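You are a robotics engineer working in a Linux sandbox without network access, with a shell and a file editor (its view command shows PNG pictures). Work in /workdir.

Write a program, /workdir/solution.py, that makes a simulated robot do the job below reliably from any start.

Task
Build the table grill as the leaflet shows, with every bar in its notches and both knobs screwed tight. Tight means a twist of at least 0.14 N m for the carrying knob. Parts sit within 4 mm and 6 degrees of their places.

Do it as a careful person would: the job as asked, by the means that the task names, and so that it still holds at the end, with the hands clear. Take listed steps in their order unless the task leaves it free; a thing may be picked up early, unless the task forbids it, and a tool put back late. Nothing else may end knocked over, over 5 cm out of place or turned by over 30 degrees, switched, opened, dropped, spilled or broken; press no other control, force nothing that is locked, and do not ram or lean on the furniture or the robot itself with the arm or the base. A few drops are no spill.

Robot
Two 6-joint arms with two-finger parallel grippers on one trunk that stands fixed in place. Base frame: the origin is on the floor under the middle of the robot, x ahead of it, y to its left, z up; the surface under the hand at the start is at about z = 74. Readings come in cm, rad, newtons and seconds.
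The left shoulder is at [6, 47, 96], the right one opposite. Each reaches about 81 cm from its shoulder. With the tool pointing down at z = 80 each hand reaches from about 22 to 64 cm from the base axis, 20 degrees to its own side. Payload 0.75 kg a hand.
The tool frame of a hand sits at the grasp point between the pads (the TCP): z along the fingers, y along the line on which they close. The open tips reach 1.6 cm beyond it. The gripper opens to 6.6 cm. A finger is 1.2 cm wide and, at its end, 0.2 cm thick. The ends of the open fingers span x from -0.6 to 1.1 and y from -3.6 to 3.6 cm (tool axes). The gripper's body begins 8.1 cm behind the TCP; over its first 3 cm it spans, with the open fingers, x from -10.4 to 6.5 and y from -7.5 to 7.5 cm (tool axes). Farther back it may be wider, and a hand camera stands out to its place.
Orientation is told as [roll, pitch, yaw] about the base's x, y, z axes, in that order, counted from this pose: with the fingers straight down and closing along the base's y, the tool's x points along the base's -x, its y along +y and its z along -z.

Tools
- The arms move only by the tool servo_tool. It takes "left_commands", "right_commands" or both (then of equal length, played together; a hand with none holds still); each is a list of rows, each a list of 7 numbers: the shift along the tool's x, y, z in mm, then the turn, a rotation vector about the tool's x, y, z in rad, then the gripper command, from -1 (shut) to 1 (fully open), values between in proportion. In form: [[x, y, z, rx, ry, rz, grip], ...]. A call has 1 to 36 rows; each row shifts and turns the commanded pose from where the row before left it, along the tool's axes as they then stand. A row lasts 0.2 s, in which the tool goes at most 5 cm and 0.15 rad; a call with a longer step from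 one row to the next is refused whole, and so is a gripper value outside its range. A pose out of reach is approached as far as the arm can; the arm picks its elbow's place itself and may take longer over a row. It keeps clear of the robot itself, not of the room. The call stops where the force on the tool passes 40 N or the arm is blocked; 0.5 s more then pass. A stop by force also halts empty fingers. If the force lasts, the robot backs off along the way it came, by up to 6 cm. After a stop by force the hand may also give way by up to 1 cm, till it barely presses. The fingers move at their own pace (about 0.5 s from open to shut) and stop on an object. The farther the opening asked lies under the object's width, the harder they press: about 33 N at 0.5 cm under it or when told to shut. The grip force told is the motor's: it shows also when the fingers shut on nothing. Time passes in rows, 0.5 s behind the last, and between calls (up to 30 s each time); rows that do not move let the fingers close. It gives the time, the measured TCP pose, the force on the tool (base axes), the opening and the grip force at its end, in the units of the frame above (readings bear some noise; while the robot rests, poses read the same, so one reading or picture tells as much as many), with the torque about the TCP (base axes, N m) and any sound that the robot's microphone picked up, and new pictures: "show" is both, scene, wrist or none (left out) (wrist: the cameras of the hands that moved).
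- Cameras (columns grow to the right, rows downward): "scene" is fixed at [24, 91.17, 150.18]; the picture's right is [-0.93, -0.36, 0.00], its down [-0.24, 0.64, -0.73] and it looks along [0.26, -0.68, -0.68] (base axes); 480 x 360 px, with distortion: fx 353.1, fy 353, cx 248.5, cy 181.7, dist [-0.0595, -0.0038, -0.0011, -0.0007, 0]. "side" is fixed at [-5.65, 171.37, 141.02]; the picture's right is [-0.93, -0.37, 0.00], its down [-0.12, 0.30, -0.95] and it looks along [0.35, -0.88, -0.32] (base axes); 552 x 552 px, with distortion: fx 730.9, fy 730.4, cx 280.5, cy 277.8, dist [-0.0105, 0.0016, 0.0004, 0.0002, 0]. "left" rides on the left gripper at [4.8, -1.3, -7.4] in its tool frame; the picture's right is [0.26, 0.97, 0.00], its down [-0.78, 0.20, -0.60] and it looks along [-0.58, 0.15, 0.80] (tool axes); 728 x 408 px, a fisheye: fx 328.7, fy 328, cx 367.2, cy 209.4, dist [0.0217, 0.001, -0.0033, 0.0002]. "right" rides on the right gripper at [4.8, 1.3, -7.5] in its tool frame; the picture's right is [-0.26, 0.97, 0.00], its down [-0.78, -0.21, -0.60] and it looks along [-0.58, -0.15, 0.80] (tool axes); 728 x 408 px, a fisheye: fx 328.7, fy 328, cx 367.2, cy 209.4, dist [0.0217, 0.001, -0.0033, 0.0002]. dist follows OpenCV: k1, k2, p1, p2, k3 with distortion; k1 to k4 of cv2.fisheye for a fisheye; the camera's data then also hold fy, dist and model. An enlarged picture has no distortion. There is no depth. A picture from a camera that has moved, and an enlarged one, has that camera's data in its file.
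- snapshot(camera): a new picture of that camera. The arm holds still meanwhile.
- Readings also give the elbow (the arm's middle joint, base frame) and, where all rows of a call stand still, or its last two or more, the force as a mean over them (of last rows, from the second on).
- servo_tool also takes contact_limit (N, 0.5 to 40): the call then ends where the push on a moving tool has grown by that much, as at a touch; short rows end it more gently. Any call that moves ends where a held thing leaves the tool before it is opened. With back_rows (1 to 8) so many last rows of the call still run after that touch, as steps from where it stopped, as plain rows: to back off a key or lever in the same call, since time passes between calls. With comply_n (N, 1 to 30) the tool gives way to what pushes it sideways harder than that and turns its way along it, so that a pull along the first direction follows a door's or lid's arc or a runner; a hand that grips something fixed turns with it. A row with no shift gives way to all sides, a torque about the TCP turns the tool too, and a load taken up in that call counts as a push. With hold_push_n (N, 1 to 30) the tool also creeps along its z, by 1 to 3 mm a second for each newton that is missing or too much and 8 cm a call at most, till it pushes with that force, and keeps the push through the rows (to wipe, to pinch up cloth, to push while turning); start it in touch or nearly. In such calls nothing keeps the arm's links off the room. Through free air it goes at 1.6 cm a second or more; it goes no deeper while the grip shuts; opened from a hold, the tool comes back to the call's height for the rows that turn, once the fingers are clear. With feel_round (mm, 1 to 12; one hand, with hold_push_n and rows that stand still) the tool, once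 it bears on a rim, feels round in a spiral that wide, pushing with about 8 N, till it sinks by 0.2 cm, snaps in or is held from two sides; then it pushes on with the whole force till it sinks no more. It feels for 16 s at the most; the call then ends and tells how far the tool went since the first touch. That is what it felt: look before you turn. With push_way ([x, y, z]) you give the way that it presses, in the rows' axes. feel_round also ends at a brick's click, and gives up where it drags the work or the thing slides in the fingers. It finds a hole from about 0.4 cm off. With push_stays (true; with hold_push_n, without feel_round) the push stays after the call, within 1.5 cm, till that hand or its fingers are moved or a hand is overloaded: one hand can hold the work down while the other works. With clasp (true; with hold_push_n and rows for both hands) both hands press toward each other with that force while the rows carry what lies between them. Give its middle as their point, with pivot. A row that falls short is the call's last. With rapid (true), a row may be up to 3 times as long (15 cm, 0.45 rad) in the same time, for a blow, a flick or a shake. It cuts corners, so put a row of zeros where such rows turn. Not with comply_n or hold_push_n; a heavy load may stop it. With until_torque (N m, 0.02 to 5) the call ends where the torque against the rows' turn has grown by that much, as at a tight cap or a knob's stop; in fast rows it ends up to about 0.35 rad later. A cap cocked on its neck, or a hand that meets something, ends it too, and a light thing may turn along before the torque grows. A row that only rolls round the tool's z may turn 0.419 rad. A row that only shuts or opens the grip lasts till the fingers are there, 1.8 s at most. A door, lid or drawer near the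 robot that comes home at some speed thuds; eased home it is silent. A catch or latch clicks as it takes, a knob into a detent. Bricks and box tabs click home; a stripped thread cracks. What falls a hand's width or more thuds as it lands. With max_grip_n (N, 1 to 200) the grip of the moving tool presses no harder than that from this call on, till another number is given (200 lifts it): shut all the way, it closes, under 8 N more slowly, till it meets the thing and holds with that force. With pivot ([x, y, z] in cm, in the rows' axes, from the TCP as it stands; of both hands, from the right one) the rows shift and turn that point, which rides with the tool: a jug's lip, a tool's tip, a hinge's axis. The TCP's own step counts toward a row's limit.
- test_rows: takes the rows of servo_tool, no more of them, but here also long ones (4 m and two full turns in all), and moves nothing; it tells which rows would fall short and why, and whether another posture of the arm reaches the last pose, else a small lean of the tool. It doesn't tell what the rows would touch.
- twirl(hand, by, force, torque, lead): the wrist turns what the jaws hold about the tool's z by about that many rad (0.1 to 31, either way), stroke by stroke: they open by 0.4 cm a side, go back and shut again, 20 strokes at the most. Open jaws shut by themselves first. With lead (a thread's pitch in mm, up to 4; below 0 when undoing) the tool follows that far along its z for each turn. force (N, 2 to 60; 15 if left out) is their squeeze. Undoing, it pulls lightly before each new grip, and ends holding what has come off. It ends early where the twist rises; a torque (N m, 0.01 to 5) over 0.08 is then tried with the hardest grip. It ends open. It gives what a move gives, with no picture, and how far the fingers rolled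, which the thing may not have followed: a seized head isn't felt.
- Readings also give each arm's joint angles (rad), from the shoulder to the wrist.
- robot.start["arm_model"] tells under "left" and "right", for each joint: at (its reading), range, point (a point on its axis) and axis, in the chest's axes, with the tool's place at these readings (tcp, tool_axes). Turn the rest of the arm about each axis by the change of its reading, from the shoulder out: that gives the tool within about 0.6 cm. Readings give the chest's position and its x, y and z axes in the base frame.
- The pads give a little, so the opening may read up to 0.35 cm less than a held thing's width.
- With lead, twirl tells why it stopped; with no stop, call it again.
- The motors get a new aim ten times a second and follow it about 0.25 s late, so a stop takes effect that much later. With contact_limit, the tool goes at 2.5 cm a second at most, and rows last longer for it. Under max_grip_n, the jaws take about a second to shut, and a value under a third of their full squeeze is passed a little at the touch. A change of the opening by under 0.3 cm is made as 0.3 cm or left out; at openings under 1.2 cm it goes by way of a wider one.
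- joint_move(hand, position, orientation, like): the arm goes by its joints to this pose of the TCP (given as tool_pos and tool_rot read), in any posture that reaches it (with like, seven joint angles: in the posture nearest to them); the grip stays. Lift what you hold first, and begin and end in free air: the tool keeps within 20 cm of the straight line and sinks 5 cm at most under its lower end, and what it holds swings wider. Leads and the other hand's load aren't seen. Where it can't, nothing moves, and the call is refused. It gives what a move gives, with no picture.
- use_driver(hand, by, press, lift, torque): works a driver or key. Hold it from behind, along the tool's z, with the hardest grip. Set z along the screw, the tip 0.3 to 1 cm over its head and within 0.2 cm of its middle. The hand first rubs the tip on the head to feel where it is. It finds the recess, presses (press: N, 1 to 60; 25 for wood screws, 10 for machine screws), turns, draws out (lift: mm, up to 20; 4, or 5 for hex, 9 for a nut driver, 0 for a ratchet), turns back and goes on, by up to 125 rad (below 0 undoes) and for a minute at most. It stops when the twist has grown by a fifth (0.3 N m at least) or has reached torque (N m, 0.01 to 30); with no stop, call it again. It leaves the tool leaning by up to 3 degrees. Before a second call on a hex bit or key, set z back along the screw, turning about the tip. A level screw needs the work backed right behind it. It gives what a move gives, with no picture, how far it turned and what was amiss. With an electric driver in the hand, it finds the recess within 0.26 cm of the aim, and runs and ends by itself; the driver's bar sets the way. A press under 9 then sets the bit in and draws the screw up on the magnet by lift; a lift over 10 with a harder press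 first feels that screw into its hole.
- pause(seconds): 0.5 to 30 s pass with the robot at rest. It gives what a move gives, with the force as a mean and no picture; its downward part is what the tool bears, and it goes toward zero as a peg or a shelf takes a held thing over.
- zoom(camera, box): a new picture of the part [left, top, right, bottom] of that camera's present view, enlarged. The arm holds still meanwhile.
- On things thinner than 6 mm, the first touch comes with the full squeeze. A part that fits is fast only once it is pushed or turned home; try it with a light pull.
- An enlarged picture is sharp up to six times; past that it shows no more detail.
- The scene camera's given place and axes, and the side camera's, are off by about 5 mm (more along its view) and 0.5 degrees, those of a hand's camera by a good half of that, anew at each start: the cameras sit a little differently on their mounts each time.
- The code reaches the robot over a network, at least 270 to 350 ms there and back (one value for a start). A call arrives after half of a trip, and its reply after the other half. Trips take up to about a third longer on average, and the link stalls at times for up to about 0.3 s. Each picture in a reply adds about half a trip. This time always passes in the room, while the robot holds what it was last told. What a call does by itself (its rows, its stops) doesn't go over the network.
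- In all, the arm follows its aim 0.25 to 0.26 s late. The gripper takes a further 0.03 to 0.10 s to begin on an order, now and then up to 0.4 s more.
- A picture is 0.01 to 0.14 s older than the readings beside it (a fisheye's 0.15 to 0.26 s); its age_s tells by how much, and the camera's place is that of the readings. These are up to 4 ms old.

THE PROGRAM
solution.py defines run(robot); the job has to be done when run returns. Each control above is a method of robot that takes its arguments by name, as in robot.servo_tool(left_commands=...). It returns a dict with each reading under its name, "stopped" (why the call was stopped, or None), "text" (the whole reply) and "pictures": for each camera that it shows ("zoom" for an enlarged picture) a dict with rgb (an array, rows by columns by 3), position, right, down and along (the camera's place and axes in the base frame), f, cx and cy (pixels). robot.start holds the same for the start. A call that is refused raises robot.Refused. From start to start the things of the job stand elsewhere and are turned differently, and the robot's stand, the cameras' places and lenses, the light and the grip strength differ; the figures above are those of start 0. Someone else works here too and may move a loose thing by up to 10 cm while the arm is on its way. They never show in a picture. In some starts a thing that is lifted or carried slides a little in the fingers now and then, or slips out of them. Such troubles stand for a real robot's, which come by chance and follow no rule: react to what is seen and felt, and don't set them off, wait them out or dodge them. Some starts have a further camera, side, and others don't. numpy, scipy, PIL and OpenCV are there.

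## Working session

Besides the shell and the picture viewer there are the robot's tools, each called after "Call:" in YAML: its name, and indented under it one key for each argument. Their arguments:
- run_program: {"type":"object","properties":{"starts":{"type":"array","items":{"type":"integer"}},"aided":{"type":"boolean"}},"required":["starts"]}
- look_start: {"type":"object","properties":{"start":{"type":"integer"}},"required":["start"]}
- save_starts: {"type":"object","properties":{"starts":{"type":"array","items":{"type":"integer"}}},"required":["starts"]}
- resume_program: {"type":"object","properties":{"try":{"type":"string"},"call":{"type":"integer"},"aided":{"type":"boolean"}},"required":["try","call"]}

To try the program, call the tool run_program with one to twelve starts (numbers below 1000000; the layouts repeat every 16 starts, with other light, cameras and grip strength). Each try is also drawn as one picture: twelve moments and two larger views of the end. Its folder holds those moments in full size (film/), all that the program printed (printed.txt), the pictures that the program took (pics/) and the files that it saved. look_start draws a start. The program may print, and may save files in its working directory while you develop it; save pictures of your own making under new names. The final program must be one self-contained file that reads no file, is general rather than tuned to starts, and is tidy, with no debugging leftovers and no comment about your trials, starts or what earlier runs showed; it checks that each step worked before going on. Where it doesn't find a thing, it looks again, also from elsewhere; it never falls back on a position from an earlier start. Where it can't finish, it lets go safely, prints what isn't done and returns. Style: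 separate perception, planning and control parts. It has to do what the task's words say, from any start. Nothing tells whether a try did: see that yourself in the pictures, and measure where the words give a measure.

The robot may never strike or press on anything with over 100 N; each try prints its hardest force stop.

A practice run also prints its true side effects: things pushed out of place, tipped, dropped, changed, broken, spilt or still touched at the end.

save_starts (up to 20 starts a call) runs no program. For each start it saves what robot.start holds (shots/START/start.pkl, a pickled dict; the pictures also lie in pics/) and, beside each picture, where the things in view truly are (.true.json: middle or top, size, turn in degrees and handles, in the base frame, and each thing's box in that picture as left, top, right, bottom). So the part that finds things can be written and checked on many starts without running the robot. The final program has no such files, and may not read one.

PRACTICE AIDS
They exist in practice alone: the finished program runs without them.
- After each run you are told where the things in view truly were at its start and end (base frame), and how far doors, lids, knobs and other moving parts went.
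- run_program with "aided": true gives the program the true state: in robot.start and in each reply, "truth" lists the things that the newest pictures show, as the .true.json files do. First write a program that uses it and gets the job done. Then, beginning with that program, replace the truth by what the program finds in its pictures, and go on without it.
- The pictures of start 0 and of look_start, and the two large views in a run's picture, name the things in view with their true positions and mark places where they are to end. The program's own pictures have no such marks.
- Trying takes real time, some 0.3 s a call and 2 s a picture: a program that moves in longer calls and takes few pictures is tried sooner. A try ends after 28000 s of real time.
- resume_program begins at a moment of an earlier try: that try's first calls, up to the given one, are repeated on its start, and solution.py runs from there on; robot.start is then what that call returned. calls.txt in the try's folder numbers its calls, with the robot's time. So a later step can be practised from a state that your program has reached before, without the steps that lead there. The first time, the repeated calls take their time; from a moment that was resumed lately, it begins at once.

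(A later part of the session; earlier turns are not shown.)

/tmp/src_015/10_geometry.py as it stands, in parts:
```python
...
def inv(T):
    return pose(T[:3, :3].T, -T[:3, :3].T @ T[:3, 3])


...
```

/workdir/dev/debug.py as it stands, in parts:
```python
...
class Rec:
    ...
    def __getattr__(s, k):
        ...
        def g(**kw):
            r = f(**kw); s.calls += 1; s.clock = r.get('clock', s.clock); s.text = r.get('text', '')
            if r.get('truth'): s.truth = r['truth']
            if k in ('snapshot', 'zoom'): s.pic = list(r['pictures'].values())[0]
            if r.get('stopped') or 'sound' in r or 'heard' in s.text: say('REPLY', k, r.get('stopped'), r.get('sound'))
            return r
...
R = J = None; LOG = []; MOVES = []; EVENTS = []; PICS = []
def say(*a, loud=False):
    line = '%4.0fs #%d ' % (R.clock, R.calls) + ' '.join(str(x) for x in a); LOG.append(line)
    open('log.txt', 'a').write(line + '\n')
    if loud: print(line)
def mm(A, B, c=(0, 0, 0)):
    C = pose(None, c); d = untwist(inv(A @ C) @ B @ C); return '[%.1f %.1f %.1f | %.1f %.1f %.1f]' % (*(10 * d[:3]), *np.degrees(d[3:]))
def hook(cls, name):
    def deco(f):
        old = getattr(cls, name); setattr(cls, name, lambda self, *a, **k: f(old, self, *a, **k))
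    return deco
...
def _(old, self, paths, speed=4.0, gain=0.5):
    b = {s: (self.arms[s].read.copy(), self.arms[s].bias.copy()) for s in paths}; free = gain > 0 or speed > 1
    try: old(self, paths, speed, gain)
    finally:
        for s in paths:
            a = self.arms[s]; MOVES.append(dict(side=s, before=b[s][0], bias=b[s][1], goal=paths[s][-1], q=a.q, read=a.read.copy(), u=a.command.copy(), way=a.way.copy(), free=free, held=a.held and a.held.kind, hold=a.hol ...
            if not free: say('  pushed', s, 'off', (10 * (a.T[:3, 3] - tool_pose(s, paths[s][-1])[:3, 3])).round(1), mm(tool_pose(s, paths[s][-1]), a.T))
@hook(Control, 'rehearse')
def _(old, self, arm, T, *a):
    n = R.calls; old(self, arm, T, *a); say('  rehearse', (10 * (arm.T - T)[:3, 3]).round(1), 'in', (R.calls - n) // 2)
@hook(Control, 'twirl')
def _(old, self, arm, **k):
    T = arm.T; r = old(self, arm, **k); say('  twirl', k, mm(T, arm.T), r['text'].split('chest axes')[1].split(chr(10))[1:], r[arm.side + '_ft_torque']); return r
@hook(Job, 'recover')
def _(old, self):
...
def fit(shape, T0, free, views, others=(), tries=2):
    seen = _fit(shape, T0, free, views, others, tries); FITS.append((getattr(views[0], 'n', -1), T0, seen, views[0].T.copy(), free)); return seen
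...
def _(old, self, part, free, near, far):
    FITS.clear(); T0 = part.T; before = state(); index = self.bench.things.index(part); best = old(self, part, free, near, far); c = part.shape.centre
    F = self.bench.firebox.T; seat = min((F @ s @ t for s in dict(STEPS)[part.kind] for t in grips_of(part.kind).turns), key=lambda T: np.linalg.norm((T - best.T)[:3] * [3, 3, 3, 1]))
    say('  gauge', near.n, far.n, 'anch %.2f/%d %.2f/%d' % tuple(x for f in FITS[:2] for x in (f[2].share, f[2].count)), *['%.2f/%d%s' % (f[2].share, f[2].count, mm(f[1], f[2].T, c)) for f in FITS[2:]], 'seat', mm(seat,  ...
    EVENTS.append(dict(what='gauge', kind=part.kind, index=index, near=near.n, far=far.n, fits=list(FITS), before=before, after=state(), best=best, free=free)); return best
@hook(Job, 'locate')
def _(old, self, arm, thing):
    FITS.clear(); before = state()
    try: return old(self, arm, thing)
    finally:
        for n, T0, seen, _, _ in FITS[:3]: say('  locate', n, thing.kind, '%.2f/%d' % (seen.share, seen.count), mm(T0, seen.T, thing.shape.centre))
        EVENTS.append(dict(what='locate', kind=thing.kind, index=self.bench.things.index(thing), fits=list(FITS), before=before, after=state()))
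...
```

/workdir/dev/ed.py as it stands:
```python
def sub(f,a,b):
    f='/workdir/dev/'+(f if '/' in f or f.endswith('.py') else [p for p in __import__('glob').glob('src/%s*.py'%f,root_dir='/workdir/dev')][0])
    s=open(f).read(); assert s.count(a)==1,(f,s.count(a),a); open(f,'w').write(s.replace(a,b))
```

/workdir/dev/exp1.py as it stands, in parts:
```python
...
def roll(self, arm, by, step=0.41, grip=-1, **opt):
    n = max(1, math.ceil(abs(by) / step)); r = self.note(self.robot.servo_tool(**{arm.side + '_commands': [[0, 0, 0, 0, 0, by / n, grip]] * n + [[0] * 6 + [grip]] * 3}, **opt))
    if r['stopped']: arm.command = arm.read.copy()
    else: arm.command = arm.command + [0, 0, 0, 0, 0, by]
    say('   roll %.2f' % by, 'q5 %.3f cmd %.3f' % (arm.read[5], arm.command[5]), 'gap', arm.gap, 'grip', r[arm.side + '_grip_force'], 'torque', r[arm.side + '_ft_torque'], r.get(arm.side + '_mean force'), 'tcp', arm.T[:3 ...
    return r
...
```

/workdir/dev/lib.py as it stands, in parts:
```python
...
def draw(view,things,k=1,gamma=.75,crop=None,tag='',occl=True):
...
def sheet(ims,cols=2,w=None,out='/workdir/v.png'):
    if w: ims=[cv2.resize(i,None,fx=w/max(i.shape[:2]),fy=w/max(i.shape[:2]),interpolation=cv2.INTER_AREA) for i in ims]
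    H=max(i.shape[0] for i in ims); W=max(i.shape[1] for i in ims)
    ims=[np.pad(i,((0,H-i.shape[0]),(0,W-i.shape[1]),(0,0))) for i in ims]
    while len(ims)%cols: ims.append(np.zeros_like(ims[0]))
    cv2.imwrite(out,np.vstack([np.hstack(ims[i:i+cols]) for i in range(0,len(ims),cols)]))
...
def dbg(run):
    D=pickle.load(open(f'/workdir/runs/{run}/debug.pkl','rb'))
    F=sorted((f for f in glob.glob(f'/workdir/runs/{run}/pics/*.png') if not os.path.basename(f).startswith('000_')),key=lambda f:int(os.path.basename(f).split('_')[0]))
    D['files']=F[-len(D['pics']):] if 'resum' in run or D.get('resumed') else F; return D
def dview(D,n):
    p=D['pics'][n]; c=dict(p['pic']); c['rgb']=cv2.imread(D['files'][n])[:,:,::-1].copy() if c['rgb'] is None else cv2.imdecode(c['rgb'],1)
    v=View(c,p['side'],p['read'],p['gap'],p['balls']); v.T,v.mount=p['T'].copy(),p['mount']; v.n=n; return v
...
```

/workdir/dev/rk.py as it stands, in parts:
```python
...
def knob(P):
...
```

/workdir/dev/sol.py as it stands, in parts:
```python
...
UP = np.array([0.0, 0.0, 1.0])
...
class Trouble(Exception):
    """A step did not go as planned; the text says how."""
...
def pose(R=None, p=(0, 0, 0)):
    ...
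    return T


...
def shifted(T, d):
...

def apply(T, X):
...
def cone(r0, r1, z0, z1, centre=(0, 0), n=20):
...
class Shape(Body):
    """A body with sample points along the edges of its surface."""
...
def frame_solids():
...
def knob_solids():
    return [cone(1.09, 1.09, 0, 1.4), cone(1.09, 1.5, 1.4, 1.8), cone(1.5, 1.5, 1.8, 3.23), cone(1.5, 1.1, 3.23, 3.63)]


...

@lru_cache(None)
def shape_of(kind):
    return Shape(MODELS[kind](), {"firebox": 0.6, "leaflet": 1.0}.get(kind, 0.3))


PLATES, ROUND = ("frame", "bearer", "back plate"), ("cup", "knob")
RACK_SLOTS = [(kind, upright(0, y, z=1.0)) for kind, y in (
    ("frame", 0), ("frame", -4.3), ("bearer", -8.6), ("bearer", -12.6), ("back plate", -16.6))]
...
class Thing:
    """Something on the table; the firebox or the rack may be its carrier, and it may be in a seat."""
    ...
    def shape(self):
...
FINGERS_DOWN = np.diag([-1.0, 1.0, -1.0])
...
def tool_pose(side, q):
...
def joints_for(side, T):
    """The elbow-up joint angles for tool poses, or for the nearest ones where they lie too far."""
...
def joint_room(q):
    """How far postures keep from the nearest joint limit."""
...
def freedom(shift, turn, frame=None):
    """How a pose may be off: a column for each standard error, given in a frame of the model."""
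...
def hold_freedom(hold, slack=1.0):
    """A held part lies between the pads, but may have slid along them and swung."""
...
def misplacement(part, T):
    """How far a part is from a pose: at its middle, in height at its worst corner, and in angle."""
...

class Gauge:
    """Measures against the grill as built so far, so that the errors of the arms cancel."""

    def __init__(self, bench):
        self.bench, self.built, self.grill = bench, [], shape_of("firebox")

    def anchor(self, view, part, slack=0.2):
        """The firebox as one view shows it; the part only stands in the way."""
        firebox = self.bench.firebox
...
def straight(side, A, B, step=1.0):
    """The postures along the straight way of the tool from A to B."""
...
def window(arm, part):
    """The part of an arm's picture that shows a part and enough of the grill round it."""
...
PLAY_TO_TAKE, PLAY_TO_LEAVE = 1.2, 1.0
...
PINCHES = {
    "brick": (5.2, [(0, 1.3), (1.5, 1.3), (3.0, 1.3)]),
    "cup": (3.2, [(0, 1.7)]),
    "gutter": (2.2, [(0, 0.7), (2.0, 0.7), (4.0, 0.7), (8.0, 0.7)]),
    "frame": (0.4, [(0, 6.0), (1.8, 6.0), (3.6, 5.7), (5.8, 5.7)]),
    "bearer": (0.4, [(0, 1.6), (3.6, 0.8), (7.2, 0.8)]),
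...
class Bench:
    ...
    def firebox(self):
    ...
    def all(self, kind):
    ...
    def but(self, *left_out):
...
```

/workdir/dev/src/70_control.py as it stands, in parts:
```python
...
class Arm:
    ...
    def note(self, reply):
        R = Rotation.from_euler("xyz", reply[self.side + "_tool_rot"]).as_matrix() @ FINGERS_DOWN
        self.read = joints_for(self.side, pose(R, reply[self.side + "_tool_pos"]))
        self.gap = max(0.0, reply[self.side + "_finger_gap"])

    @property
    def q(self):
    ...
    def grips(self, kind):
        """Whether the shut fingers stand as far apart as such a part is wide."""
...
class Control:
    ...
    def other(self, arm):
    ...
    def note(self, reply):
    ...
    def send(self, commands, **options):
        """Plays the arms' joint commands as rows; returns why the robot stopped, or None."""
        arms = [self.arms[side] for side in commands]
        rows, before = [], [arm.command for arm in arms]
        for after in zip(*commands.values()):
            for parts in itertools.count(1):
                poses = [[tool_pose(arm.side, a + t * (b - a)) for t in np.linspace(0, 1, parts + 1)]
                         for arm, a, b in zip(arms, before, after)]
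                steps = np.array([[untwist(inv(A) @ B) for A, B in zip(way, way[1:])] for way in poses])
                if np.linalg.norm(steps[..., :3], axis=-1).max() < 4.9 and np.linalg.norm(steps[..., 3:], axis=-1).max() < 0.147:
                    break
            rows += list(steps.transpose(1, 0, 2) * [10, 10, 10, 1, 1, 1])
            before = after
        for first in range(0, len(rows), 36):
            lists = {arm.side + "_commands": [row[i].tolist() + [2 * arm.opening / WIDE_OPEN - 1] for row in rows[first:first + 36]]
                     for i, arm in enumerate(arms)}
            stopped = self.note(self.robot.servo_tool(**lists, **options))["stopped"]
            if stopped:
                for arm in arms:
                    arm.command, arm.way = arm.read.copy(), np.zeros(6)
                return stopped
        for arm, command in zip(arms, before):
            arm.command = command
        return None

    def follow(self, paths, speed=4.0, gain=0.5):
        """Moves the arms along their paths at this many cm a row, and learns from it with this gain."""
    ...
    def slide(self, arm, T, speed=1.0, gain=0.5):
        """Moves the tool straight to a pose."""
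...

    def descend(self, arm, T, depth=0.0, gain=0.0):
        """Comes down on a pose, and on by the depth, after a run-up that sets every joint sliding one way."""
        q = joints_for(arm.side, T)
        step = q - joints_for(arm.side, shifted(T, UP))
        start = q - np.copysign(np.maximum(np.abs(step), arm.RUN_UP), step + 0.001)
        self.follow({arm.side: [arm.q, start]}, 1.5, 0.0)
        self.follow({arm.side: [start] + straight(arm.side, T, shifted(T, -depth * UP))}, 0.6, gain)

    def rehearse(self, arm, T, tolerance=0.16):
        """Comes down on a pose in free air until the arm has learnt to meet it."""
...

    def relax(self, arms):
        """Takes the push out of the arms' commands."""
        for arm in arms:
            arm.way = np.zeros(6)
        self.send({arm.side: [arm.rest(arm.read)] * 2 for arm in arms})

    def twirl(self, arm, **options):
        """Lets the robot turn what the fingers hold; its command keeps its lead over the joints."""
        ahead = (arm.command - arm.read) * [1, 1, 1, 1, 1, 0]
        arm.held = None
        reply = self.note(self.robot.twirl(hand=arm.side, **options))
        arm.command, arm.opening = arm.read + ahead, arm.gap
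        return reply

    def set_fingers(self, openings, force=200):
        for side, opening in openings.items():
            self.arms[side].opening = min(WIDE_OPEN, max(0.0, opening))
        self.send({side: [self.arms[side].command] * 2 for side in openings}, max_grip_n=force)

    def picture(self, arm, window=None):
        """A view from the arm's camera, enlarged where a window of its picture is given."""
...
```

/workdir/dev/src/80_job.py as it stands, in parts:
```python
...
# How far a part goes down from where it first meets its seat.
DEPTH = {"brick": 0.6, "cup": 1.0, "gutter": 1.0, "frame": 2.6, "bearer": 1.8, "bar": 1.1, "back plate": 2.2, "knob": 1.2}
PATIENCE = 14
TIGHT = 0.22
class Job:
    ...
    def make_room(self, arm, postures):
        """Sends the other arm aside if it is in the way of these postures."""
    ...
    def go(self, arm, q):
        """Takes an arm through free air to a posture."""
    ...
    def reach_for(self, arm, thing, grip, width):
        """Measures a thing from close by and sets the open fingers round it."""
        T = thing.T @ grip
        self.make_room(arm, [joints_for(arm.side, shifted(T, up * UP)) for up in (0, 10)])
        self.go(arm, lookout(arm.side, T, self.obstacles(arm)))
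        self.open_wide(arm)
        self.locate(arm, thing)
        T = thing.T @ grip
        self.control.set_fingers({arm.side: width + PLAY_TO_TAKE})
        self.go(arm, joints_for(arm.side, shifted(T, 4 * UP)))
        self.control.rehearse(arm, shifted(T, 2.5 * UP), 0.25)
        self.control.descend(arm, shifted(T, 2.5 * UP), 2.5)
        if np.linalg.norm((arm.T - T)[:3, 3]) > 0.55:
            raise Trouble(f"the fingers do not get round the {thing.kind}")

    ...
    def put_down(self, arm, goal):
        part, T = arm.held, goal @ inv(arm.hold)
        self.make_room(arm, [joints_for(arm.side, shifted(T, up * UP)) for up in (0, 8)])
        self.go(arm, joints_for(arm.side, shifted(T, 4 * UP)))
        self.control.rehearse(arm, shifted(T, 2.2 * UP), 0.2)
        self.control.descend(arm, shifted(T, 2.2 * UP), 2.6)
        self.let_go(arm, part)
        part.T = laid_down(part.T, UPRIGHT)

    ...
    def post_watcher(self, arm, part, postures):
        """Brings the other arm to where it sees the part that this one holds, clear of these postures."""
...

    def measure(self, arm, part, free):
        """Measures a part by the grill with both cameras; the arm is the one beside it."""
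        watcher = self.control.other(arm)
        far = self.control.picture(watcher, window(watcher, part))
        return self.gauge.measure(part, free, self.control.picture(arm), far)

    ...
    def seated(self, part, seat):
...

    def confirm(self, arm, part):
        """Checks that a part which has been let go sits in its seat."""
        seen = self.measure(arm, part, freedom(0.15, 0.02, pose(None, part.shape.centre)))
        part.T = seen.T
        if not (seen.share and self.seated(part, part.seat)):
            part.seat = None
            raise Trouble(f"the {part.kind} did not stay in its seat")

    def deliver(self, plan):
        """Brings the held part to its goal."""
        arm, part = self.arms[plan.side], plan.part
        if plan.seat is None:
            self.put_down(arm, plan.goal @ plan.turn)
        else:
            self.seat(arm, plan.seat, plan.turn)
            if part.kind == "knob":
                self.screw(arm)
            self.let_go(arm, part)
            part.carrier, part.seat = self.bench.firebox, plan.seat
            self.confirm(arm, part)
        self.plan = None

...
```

```bash
cd /workdir/dev; cp -r src /workdir/dev/src_bak1; cat > /tmp/e1.py <<'EOF'
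import sys; sys.path.insert(0,'/workdir/dev')
from ed import sub
sub('20','''[cone(1.09, 1.09, 0, 1.4), cone(1.09, 1.5, 1.4, 1.8), cone(1.5, 1.5, 1.8, 3.23), cone(1.5, 1.1, 3.23, 3.63)]''',
 '''[cone(1.1, 1.1, 0, 1.33), cone(1.1, 1.5, 1.33, 1.8), cone(1.5, 1.5, 1.8, 3.2), cone(1.5, 1.1, 3.2, 3.6)]''')
sub('20','''PLATES, ROUND = ("frame", "bearer", "back plate"), ("cup", "knob")''','''@lru_cache(None)
def frame_top():
    return Shape(frame_solids(), 0.15, lambda X: X[:, 2] > 7.6)


STUD = np.array([0.0, 0.0, 9.6])
PLATES, ROUND = ("frame", "bearer", "back plate"), ("cup", "knob")''')
# control
sub('70','''            for parts in itertools.count(1):
''','''            for parts in itertools.count(1 + int(np.abs(np.subtract(after, before)).max() / 0.41)):
''')
sub('70','''for way in poses])
                if np.linalg.norm(steps[..., :3], axis=-1).max() < 4.9 and np.linalg.norm(steps[..., 3:], axis=-1).max() < 0.147:
                    break
''','''for way in poses]).round(9)
                shift, turn = (np.linalg.norm(half, axis=-1).max() for half in np.split(steps, 2, -1))
                if not steps[..., :5].any() or (shift < 4.9 and turn < 0.147):
                    break
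''')
s=open('/workdir/dev/src/70_control.py').read()
a=s.index('    def descend('); b=s.index('    def relax(')
s=s[:a]+'''    def descend(self, arm, T, gain=0.7):
        """Comes down on a pose in free air, after a run-up that sets every joint sliding one way."""
        q = joints_for(arm.side, T)
        step = q - joints_for(arm.side, shifted(T, UP))
        start = q - np.copysign(np.maximum(np.abs(step), arm.RUN_UP), step + 0.001)
        self.follow({arm.side: [arm.q, start]}, 1.5, 0.0)
        self.follow({arm.side: [start, q]}, 0.6, gain)

    def aim(self, arm, T, tolerance):
        """Comes down on a pose again and again, until the tool stands that near to its plumb line."""
        for attempt in range(8):
            self.descend(arm, T, 0.4 if attempt else 0.6)
            if np.linalg.norm((arm.T - T)[:3, 3] * [1, 1, 0.25]) < tolerance * (1 + 0.08 * attempt):
                return

    def lower(self, arm, T, depth, stage=0.8):
        """Goes on straight down from a pose, stage by stage, unless something holds the tool up."""
        poses = [shifted(T, -drop * UP) for drop in np.linspace(0, depth, 1 + math.ceil(depth / stage))]
        for A, B in zip(poses, poses[1:]):
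            self.follow({arm.side: straight(arm.side, A, B)}, 0.6, 0.0)
            if arm.T[2, 3] > B[2, 3] + 0.55:
                return

'''+s[b:]
a=s.index('    def twirl('); b=s.index('    def set_fingers(')
s=s[:a]+'''    def roll(self, arm, angle):
        """Commands the wrist alone to an angle; returns how far it then trails its command."""
        arm.way = arm.way * [1, 1, 1, 1, 1, 0]
        stopped = self.send({arm.side: [np.r_[arm.command[:5], angle]] * 2})
        if stopped:
            raise Trouble(f"the wrist was stopped: {stopped}")
        return angle - arm.read[5]

'''+s[b:]
open('/workdir/dev/src/70_control.py','w').write(s)
sub('70','''        self.gap = max(0.0, reply[self.side + "_finger_gap"])
''','''        self.gap = max(0.0, reply[self.side + "_finger_gap"])
        self.torque = -float(R[:, 2] @ reply[self.side + "_ft_torque"])
''')
# gauge
sub('45','''        return best''','''        return best

    def stud(self, knob, views):
        """Where the stud under a knob stands in views that have been set right; its frame has some play."""
        frame = min(self.bench.all("frame"), key=lambda frame: np.linalg.norm(frame.middle - knob.middle))
        seen = fit(frame_top(), frame.T, freedom([0.08, 0.12, 0.05], 0.003, pose(None, STUD)), views, self.bench.but(frame))
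        return apply(seen.T if seen.share > 0.35 else frame.T, STUD)''')
# job
s=open('/workdir/dev/src/80_job.py').read()
s=s.replace('''        self.control.rehearse(arm, shifted(T, 2.5 * UP), 0.25)
        self.control.descend(arm, shifted(T, 2.5 * UP), 2.5)
''','''        self.control.aim(arm, shifted(T, 2.4 * UP), 0.2)
        self.control.lower(arm, shifted(T, 2.4 * UP), 2.4, 1.2)
''').replace('''        self.control.rehearse(arm, shifted(T, 2.2 * UP), 0.2)
        self.control.descend(arm, shifted(T, 2.2 * UP), 2.6)
''','''        self.control.aim(arm, shifted(T, 2.2 * UP), 0.18)
        self.control.lower(arm, shifted(T, 2.2 * UP), 2.6, 1.3)
''')
a=s.index('    def measure(self, arm, part, free)'); b=s.index('    def confirm(')
s=s[:a]+'''    def pictures(self, arm, part):
        """Views of a part by the grill from the arm beside it and, enlarged, from the other one."""
        watcher = self.control.other(arm)
        return self.control.picture(arm), self.control.picture(watcher, window(watcher, part))

    def measure_held(self, arm, seat):
        """Measures the held part against the grill; returns where its seat truly is."""
        part = arm.held
        for slack in (1.0, 3.0):
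            views = self.pictures(arm, part)
            seen = self.gauge.measure(part, hold_freedom(arm.hold, slack), *views)
            if seen.share:
                part.T, arm.hold, goal = seen.T, inv(arm.T) @ seen.T, self.bench.firebox.T @ seat
                return pose(goal[:3, :3], self.gauge.stud(part, views)) if part.kind == "knob" else goal
        raise Trouble(f"the {part.kind} is not seen in the hand")

    def seat(self, arm, seat, turn):
        """Lowers the held part into its seat, guided by both cameras."""
        part, goal = arm.held, self.bench.firebox.T @ seat
        depth, rest, tolerance = DEPTH[part.kind], THREAD * (part.kind == "knob"), 0.06 if part.kind == "knob" else 0.1

        def tool_at(x, y, z):
            T = shifted(goal, rest * UP + self.bench.firebox.T[:3, :3] @ (x, y, z)) @ turn @ inv(arm.hold)
            if joint_room(joints_for(arm.side, T)) < -0.2:
                raise Trouble(f"the {part.kind} has turned too far in the fingers")
            return T

        postures = [joints_for(arm.side, tool_at(0, 0, z)) for z in (0, depth + 2.0)]
        if part.kind == "knob":
            postures += [np.r_[postures[0][:5], angle] for angle in np.linspace(-STROKE, STROKE, 12)]
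        self.make_room(arm, postures)
        self.go(arm, joints_for(arm.side, tool_at(0, 1.2 * (part.kind == "back plate"), depth + 2.0)))
        self.post_watcher(arm, part, postures)
        goal = self.measure_held(arm, seat)
        for x, y in PROBES:
            self.control.slide(arm, tool_at(0, 0, depth + 1.6))
            self.control.descend(arm, tool_at(0, 0, depth + 0.7))
            goal = self.measure_held(arm, seat)
            self.control.aim(arm, tool_at(x, y, depth + 0.4), tolerance)
            self.control.lower(arm, tool_at(x, y, depth + 0.4), depth + 0.6)
            goal = self.measure_held(arm, seat)
            if seated(part, shifted(goal, rest * UP)):
                return
        raise Trouble(f"the {part.kind} does not go into its seat")

    def regrip(self, arm, knob, force):
        """Turns the open hand back, measuring the knob from round about, and grips it on its axis."""
        self.control.set_fingers({arm.side: PINCHES["knob"][0] + PLAY_TO_TAKE})
        views = []
        for angle in (STROKE - 0.9, 0.0, -STROKE):
            self.control.roll(arm, angle)
            views.append(self.control.picture(arm))
        seen = fit(knob.shape, knob.T, freedom(0.15, 0.01), views, self.bench.but(knob))
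        if seen.share < 0.35:
            raise Trouble("the knob is not seen on its stud")
        knob.T = seen.T
        q = joints_for(arm.side, pose(FINGERS_DOWN, knob.T[:3, 3] + KNOB_GRIP * UP))
        T = tool_pose(arm.side, np.r_[q[:5], arm.q[5]])
        if np.linalg.norm((arm.T - T)[:3, 3] * [1, 1, 0.3]) > 0.13:
            self.control.aim(arm, T, 0.07)
            self.control.relax([arm])
        self.control.set_fingers({arm.side: 0.0}, force)
        if not arm.grips("knob"):
            raise Trouble("the fingers missed the knob")

    def screw(self, arm, knob):
        arm.held = None
        self.control.relax([arm])
        for _ in range(11):
            self.regrip(arm, knob, 5.0)
            if self.control.roll(arm, STROKE) > 0.035:
                return

'''+s[b:]
s=s.replace('''        seen = self.measure(arm, part, freedom(0.15, 0.02, pose(None, part.shape.centre)))
        part.T = seen.T
        if not (seen.share and self.seated(part, part.seat)):''','''        seen = self.gauge.measure(part, freedom(0.15, 0.02, pose(None, part.shape.centre)), *self.pictures(arm, part))
        part.T = seen.T
        if not (seen.share and seated(part, self.bench.firebox.T @ part.seat)):''')
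s=s.replace("self.screw(arm)\n","self.screw(arm, part)\n")
s=s.replace('''"back plate": 2.2, "knob": 1.2}
''','''"back plate": 2.2, "knob": 0.6}
# Where a part is aimed in the tries at seating it, counted from its seat along the firebox's axes.
PROBES = [(0, 0), (0, 0), (0.1, 0.1), (-0.1, -0.1), (0.1, -0.1), (-0.1, 0.1), (0, 0)]
# A knob rests this high on its thread before it is turned, and is gripped this far above its foot.
THREAD, KNOB_GRIP = 0.62, 2.6
STROKE = 2.85
''')
open('/workdir/dev/src/80_job.py','w').write(s)
sub('45','''class Gauge:''','''def seated(part, T, slack=1.0):
    middle, height, angle = misplacement(part, T)
    return middle < 0.28 * slack and height < 0.3 * slack and angle < 0.1 * slack


class Gauge:''')
# debug
sub('debug.py','''@hook(Control, 'rehearse')
def _(old, self, arm, T, *a):
    n = R.calls; old(self, arm, T, *a); say('  rehearse', (10 * (arm.T - T)[:3, 3]).round(1), 'in', (R.calls - n) // 2)
@hook(Control, 'twirl')
def _(old, self, arm, **k):
    T = arm.T; r = old(self, arm, **k); say('  twirl', k, mm(T, arm.T), r['text'].split('chest axes')[1].split(chr(10))[1:], r[arm.side + '_ft_torque']); return r
''','''@hook(Control, 'aim')
def _(old, self, arm, T, *a):
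    n = R.calls; old(self, arm, T, *a); say('  aim', (10 * (arm.T - T)[:3, 3]).round(1), 'in', (R.calls - n) // 2)
@hook(Control, 'lower')
def _(old, self, arm, T, *a):
    n = len(MOVES); old(self, arm, T, *a); say('  lower', *[(10 * (tool_pose(arm.side, m['q']) - tool_pose(arm.side, m['goal']))[:3, 3]).round(1) for m in MOVES[n:]])
@hook(Control, 'roll')
def _(old, self, arm, angle):
    T = arm.T; lag = old(self, arm, angle)
    if arm.opening == 0: say('  roll to %.2f lag %.3f torque %.2f' % (angle, lag, arm.torque), 'gap', arm.gap, 'tcp moved', (10 * (arm.T - T)[:3, 3]).round(1), R.last.get(arm.side + '_mean force'), R.last[arm.side + '_grip_force'])
    return lag
@hook(Gauge, 'stud')
def _(old, self, knob, views):
    FITS.clear(); p = old(self, knob, views); f = FITS[0]; F = self.bench.firebox.T; say('  stud %.2f/%d' % (f[2].share, f[2].count), (10 * apply(inv(F), p)).round(1), 'knob off', (10 * (knob.T[:3, 3] - p) @ F[:3, :3]).round(1)); return p
@hook(Job, 'regrip')
def _(old, self, arm, knob, *a):
    FITS.clear()
    try: return old(self, arm, knob, *a)
    finally:
        if FITS: f = FITS[0]; say('  regrip', f[0], '%.2f/%d' % (f[2].share, f[2].count), mm(f[1], f[2].T), 'at', (10 * apply(inv(self.bench.firebox.T), knob.T[:3, 3])).round(1), 'tool off', (10 * (arm.T - knob.T)[:3, 3]).round(1))
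''')
sub('debug.py','''            if not free: say('  pushed', s, 'off', (10 * (a.T[:3, 3] - tool_pose(s, paths[s][-1])[:3, 3])).round(1), mm(tool_pose(s, paths[s][-1]), a.T))
''','')
sub('debug.py',"s.calls += 1; s.clock","s.calls += 1; s.last = r; s.clock")
EOF
python3 /tmp/e1.py; cat > exp2.py <<'EOF'


RESUME = '/workdir/runs/018_start3/state650.pkl'
_screw = Job.screw
def screw(self, arm, knob):
    _screw(self, arm, knob); c = self.control
    def torque():
        t = []
        for k in range(8): c.note(c.robot.pause(seconds=0.5)); t.append(arm.torque)
        say('   torques', np.array(t), 'mean %.3f' % np.mean(t), 'lag %.3f' % (arm.command[5] - arm.read[5]), 'q5 %.3f' % arm.read[5])
    torque()
    self.regrip(arm, knob, 8.0); c.roll(arm, -2.3); torque()
    c.set_fingers({arm.side: 0.0}, 12.0); c.roll(arm, -1.9); torque()
    self.regrip(arm, knob, 200)
    for k in range(22):
        lag = c.roll(arm, arm.command[5] + 0.04)
        if k % 3 == 1: torque()
        if lag > 0.4: break
    c.set_fingers({arm.side: 4.2})
    self.gauge.measure(knob, freedom(0.15, 0.02, pose(None, knob.shape.centre)), *self.pictures(arm, knob))
    raise KeyError('done')
Job.screw = screw
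EOF
./build.sh debug.py exp2.py; sed -n 1,12p /workdir/runs/018_start3/calls.txt; sed -n 648,652p /workdir/runs/018_start3/calls.txt
```

```text
2363 ../solution.py
1 3.7 s servo_tool
2 7.8 s servo_tool
3 8.2 s snapshot
4 10.9 s servo_tool
5 11.3 s snapshot
6 14.3 s servo_tool
7 14.8 s snapshot
8 17.6 s servo_tool
9 18.0 s snapshot
10 20.9 s servo_tool
11 21.3 s snapshot
12 24.1 s servo_tool
648 1383.0 s servo_tool
649 1383.4 s zoom
650 1384.0 s snapshot
651 1389.4 s servo_tool
652 1391.1 s servo_tool
```

Call:
resume_program:
  try: "018_start3"
  call: 650
  aided: true

```text
start 3: the program ran to its end; ended at 1804 s after 262 calls; force stops 0; side effects: none; picture: runs/020_start3/film.png
truly, at the start (base frame, cm): grill firebox middle [40.6, -1.7, 78.1], turned -89.0 degrees; fire brick middle [28.8, 47.0, 75.3], turned -161.0 degrees; fire brick middle [25.5, 33.0, 75.3], turned 91.0 degrees; fire brick middle [26.9, 16.7, 75.3], turned -99.0 degrees; end frame middle [40.0, -18.5, 80.4], turned 0.0 degrees; notched bearer middle [40.0, -27.1, 76.2], turned 0.0 degrees; end frame middle [40.0, -22.8, 80.4], turned 0.0 degrees; notched bearer middle [40.0, -31.1, 76.2], turned 0.0 degrees; grill bar middle [53.0, 37.9, 75.0], turned -90.0 degrees; grill bar middle [57.7, 45.5, 75.0], turned 92.0 degrees; grill bar middle [48.1, 32.6, 75.0], turned -80.0 degrees; grill bar middle [45.3, 27.1, 75.0], turned -89.0 degrees; grill bar middle [55.6, -7.5, 75.0], turned -175.0 degrees; grill bar middle [47.5, 18.3, 75.0], turned 110.0 degrees; grease cup middle [23.3, -12.7, 75.6], turned 45.0 degrees; grease gutter middle [59.2, -45.5, 74.8], turned 76.0 degrees
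truly, at the end (base frame, cm): grill firebox middle [37.0, 0.1, 78.1], turned -81.0 degrees; fire brick middle [39.4, -6.7, 77.7], turned 99.0 degrees; fire brick middle [38.3, 0.3, 77.7], turned -81.0 degrees; fire brick middle [37.2, 7.5, 77.7], turned 99.0 degrees; end frame middle [36.3, 12.2, 81.8], turned 9.0 degrees; notched bearer middle [43.0, 1.1, 83.3], turned -81.0 degrees; end frame middle [40.1, -11.5, 81.8], turned 9.0 degrees; notched bearer middle [33.5, -0.4, 83.3], turned -81.0 degrees; grill bar middle [38.1, 2.2, 84.4], turned -81.0 degrees; grill bar middle [38.6, -1.4, 84.4], turned 99.0 degrees; grill bar middle [39.1, -5.0, 84.4], turned -81.0 degrees; grill bar middle [37.5, 5.7, 84.4], turned 99.0 degrees; grill bar middle [39.8, -8.5, 84.4], turned 99.0 degrees; grill bar middle [36.9, 9.3, 84.3], turned -81.0 degrees; grease cup middle [29.3, -1.0, 78.0], turned -126.0 degrees; grease gutter middle [29.9, -1.0, 82.0], turned 99.0 degrees
1803s #262 FAILED KeyError('done')
1803s #262 run:2338 work:2210 build:2189 assemble:2129 carry_out:2079 deliver:2070 screw:2362
real 792 s, 252 MB
```

```bash
cd /workdir; cut -c1-230 runs/020_start3/log.txt
```

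```text
1384s #0 == knob right from [ 28.79 -21.09] to seat [12.05  0.  ] tilt 0 tip [-0.4   0.    1.05]
1391s #3   locate 0 knob 0.83/86 [0.1 -0.5 -0.3 | -0.0 -0.1 0.1]
1399s #7   aim [1.1 0.2 0.8] in 1
1403s #9   lower [0.6 0.4 0.6] [ 0.4 -0.1  0.5]
1405s #10   closed [2.83]
1418s #15   gauge 1 2 anch 0.70/489 0.73/700 0.81/101[-0.4 0.3 -0.0 | -0.2 -0.4 0.0] 0.88/83[-0.0 0.0 0.6 | -0.0 0.3 -0.2] seat [-0.8 -2.2 32.6 | -0.4 -0.4 0.5]
1418s #15   stud 0.80/215 [120.6  -0.4 119.9] knob off [-0.8 -1.9 32.7]
1428s #20   gauge 3 4 anch 0.71/479 0.74/700 0.81/99[-0.1 0.1 -0.6 | -0.1 -0.3 0.0] 0.86/82[0.1 -0.1 0.6 | 0.1 0.3 -0.1] seat [1.1 -0.4 18.6 | 0.4 0.2 0.3]
1428s #20   stud 0.77/198 [120.6  -0.4 119.8] knob off [ 0.9  0.1 18.8]
1441s #26   aim [0.  0.2 0.2] in 3
1445s #28   lower [-0.3  0.   0.1] [-0.4  0.5  2.7]
1445s #30   gauge 5 6 anch 0.73/435 0.73/700 0.85/96[-0.7 -0.1 -0.1 | 0.1 -0.8 -0.0] 0.87/84[0.7 -0.0 0.1 | 0.0 0.5 -0.1] seat [-0.1 -0.8 6.7 | 0.2 0.0 -0.1]
1445s #30   stud 0.76/137 [120.5  -0.3 119.9] knob off [-0.  -0.4  6.8]
1460s #39   closed [2.92]
1460s #39   regrip 7 0.53/279 [0.8 -0.4 -0.5 | 0.1 -0.0 0.0] at [121.2  -1.1 126.2] tool off [-0.2 -0.1 26.6]
1463s #40   roll to 2.85 lag -0.000 torque 0.02 gap 2.92 tcp moved [-0.1  0.1  0. ] None 4.6
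1475s #48   closed [2.9]
1475s #48   regrip 10 0.55/278 [0.0 -0.0 -0.8 | 0.0 -0.1 0.0] at [121.2  -1.1 125.4] tool off [-0.   0.3 27.2]
1479s #49   roll to 2.85 lag 0.003 torque 0.02 gap 2.9 tcp moved [-0.1  0.1  0. ] None 5.9
1491s #57   closed [2.92]
1491s #57   regrip 13 0.58/278 [0.0 -0.1 -1.1 | -0.1 -0.0 0.0] at [121.2  -1.2 124.2] tool off [ 0.2  0.3 28.4]
1494s #58   roll to 2.85 lag 0.000 torque -0.00 gap 2.92 tcp moved [-0.3  0.3  0. ] None 6.6
1506s #66   closed [2.9]
1506s #66   regrip 16 0.56/278 [-0.1 0.3 -0.8 | 0.1 -0.1 0.0] at [121.1  -0.9 123.5] tool off [-0.1  0.2 29.2]
1510s #67   roll to 2.85 lag -0.004 torque 0.03 gap 2.9 tcp moved [-0.2  0.4 -0.3] None 6.2
1527s #78   aim [-0.  -0.1  0.1] in 2
1530s #80   closed [2.9]
1530s #80   regrip 19 0.52/278 [0.3 0.0 -1.0 | 0.2 -0.2 0.0] at [121.4  -0.9 122.5] tool off [-0.3  0.2 25.7]
1534s #81   roll to 2.85 lag 0.002 torque 0.04 gap 2.9 tcp moved [-0.3 -0.1  0.2] None 7.4
1546s #89   closed [2.9]
1546s #89   regrip 22 0.53/278 [0.3 -0.1 -0.7 | -0.1 -0.1 0.0] at [121.7  -1.  121.8] tool off [-0.8  0.3 26.3]
1550s #90   roll to 2.85 lag 0.006 torque 0.03 gap 2.9 tcp moved [-0.1  0.1 -0. ] None 6.3
1562s #98   closed [2.9]
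1562s #98   regrip 25 0.55/278 [-0.0 -0.5 -1.2 | -0.0 -0.1 0.0] at [121.6  -1.5 120.7] tool off [-1.  -0.1 27.4]
1566s #99   roll to 2.85 lag -0.000 torque 0.05 gap 2.92 tcp moved [ 1.9 -0.2  0.6] None 5.1
1577s #107   closed [2.92]
1577s #107   regrip 28 0.54/273 [-0.2 -0.6 -0.5 | 0.1 0.1 0.0] at [121.5  -2.  120.1] tool off [ 1.   0.8 28.7]
1581s #108   roll to 2.85 lag 0.000 torque 0.03 gap 2.92 tcp moved [-0.5  0.1 -0.1] None 4.3
1594s #116   closed [2.9]
1594s #116   regrip 31 0.51/273 [-0.2 0.7 -0.3 | 0.1 0.1 -0.0] at [121.3  -1.3 119.8] tool off [ 0.2  0.5 29.1]
1597s #117   roll to 2.85 lag 0.006 torque 0.08 gap 2.95 tcp moved [-0.5  0.  -0.1] None 4.7
1609s #125   closed [2.9]
1609s #125   regrip 34 0.55/273 [0.0 0.3 0.3 | 0.1 -0.2 0.0] at [121.3  -1.  120.1] tool off [-0.6  0.2 28.7]
1613s #126   roll to 2.85 lag 0.001 torque 0.07 gap 2.95 tcp moved [-0.8  0.6 -0.4] None 4.9
1626s #135   aim [-0.5 -0.2 -0.3] in 1
1629s #137   closed [2.92]
1629s #137   regrip 37 0.56/280 [-1.7 0.1 -0.1 | 0.1 -0.4 -0.0] at [119.5  -0.8 120. ] tool off [-0.6 -0.5 25.8]
1633s #138   roll to 2.85 lag -0.001 torque 0.04 gap 2.95 tcp moved [-0.8  0.5 -0.1] None 3.8
1644s #146    torques [ 0.04  0.02  0.04  0.01 -0.   -0.02  0.02  0.03] mean 0.017 lag -0.003 q5 2.853
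1656s #154   closed [2.9]
1656s #154   regrip 40 0.55/274 [-0.0 -0.4 -0.1 | -0.1 -0.1 0.0] at [119.5  -1.2 119.9] tool off [-1.   0.3 25.9]
1658s #155   roll to -2.30 lag 0.008 torque 0.12 gap 2.9 tcp moved [ 0.5  0.1 -0. ] None 6.8
1669s #163    torques [0.11 0.11 0.1  0.07 0.1  0.07 0.09 0.11] mean 0.097 lag 0.007 q5 -2.307
1670s #164   closed [2.88]
1672s #165   roll to -1.90 lag 0.006 torque 0.14 gap 2.9 tcp moved [ 0.3 -0.2  0. ] None 9.9
1683s #173    torques [0.11 0.12 0.1  0.09 0.12 0.05 0.09 0.12] mean 0.101 lag 0.002 q5 -1.902
1696s #181   closed [2.85]
1696s #181   regrip 43 0.44/279 [-0.0 -0.0 0.1 | -0.3 -0.1 0.0] at [119.5  -1.3 120. ] tool off [-0.4  0.2 25.7]
1697s #182   roll to -2.81 lag 0.032 torque 0.49 gap 2.85 tcp moved [-0.1 -0.   0.1] None 30.5
1698s #183   roll to -2.77 lag 0.042 torque 0.50 gap 2.85 tcp moved [ 0.3 -0.  -0. ] None 31.1
1709s #191    torques [0.53 0.49 0.48 0.48 0.46 0.47 0.48 0.43] mean 0.480 lag 0.037 q5 -2.807
1711s #192   roll to -2.73 lag 0.031 torque 0.45 gap 2.85 tcp moved [-0.6 -0.3  0.2] None 30.8
1712s #193   roll to -2.69 lag 0.036 torque 0.47 gap 2.85 tcp moved [-0.2  0.2  0. ] None 31.5
1713s #194   roll to -2.65 lag 0.029 torque 0.44 gap 2.85 tcp moved [-0.2  0.1 -0. ] None 31.0
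1724s #202    torques [0.39 0.4  0.3  0.22 0.17 0.22 0.17 0.18] mean 0.258 lag 0.012 q5 -2.662
1726s #203   roll to -2.61 lag 0.025 torque 0.36 gap 2.85 tcp moved [ 0.  -0.  -0.1] None 31.1
1727s #204   roll to -2.57 lag 0.023 torque 0.30 gap 2.85 tcp moved [-0.1  0.2 -0. ] None 30.9
1728s #205   roll to -2.53 lag 0.028 torque 0.38 gap 2.83 tcp moved [ 0.1 -0.2  0. ] None 30.4
1739s #213    torques [0.34 0.29 0.29 0.25 0.28 0.29 0.24 0.23] mean 0.279 lag 0.019 q5 -2.549
1740s #214   roll to -2.49 lag 0.037 torque 0.45 gap 2.83 tcp moved [ 0.1 -0.   0. ] None 30.6
1742s #215   roll to -2.45 lag 0.041 torque 0.53 gap 2.83 tcp moved [-0.  -0.1 -0. ] None 31.0
1743s #216   roll to -2.41 lag 0.048 torque 0.59 gap 2.83 tcp moved [0.2 0.2 0.1] None 30.9
1754s #224    torques [0.54 0.53 0.47 0.42 0.43 0.34 0.31 0.33] mean 0.421 lag 0.028 q5 -2.438
1755s #225   roll to -2.37 lag 0.034 torque 0.53 gap 2.85 tcp moved [-0.3  0.3 -0. ] None 31.4
1757s #226   roll to -2.33 lag 0.033 torque 0.51 gap 2.85 tcp moved [-0.2  0.  -0.2] None 30.9
1758s #227   roll to -2.29 lag 0.030 torque 0.51 gap 2.85 tcp moved [-0.1  0.   0. ] None 31.2
1769s #235    torques [0.46 0.4  0.36 0.39 0.38 0.34 0.31 0.34] mean 0.375 lag 0.025 q5 -2.315
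1770s #236   roll to -2.25 lag 0.029 torque 0.41 gap 2.85 tcp moved [ 0. -0.  0.] None 30.6
1772s #237   roll to -2.21 lag 0.030 torque 0.39 gap 2.85 tcp moved [-0.3  0.2  0. ] None 30.5
1773s #238   roll to -2.17 lag 0.023 torque 0.31 gap 2.85 tcp moved [ 0.5 -0.2 -0.1] None 31.3
1784s #246    torques [0.24 0.23 0.23 0.19 0.16 0.13 0.17 0.12] mean 0.183 lag 0.011 q5 -2.181
1785s #247   roll to -2.13 lag 0.028 torque 0.38 gap 2.83 tcp moved [-0.3 -0.3  0.1] None 30.8
1786s #248   roll to -2.09 lag 0.038 torque 0.45 gap 2.83 tcp moved [ 0.4 -0.  -0. ] None 31.0
1788s #249   roll to -2.05 lag 0.041 torque 0.56 gap 2.83 tcp moved [ 0.2  0.1 -0. ] None 31.3
1799s #257    torques [0.54 0.5  0.48 0.43 0.46 0.43 0.47 0.42] mean 0.466 lag 0.027 q5 -2.077
1800s #258   roll to -2.01 lag 0.038 torque 0.54 gap 2.85 tcp moved [ 0.1 -0.5 -0.1] None 30.3
1802s #259   roll to -1.97 lag 0.033 torque 0.42 gap 2.85 tcp moved [-0.5 -0.8  0.1] None 31.1
1803s #262   gauge 46 47 anch 0.74/700 0.75/700 0.78/59[0.7 -0.6 1.5 | 0.1 0.1 -0.0] 0.81/94[0.6 1.0 -0.7 | -0.2 0.5 -0.9] seat [-0.9 0.6 -0.2 | 0.0 -0.5 -0.9]
1803s #262 FAILED KeyError('done')
1803s #262 run:2338 work:2210 build:2189 assemble:2129 carry_out:2079 deliver:2070 screw:2362
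```

```bash
cd /workdir/dev; export OMP_NUM_THREADS=1; cat > /tmp/k1.py <<'EOF'
import sys; sys.path.insert(0,'/workdir/dev')
from lib import *
D=dbg('020_start3'); ims=[]
for n in (7,8,9,43,44,45):
    v=dview(D,n); things=[Thing(k,T) for k,T,s in D['pics'][n+3 if n+3<len(D['pics']) else -1]['things']]
    knob=min([t for t in things if t.kind=='knob'],key=lambda t:np.linalg.norm(t.middle-v.eye))
    ims.append(draw(v,[knob],2,crop=0,tag=str(n)))
sheet(ims,3,420)
EOF
python3 /tmp/k1.py
```

```text
(no output)
```

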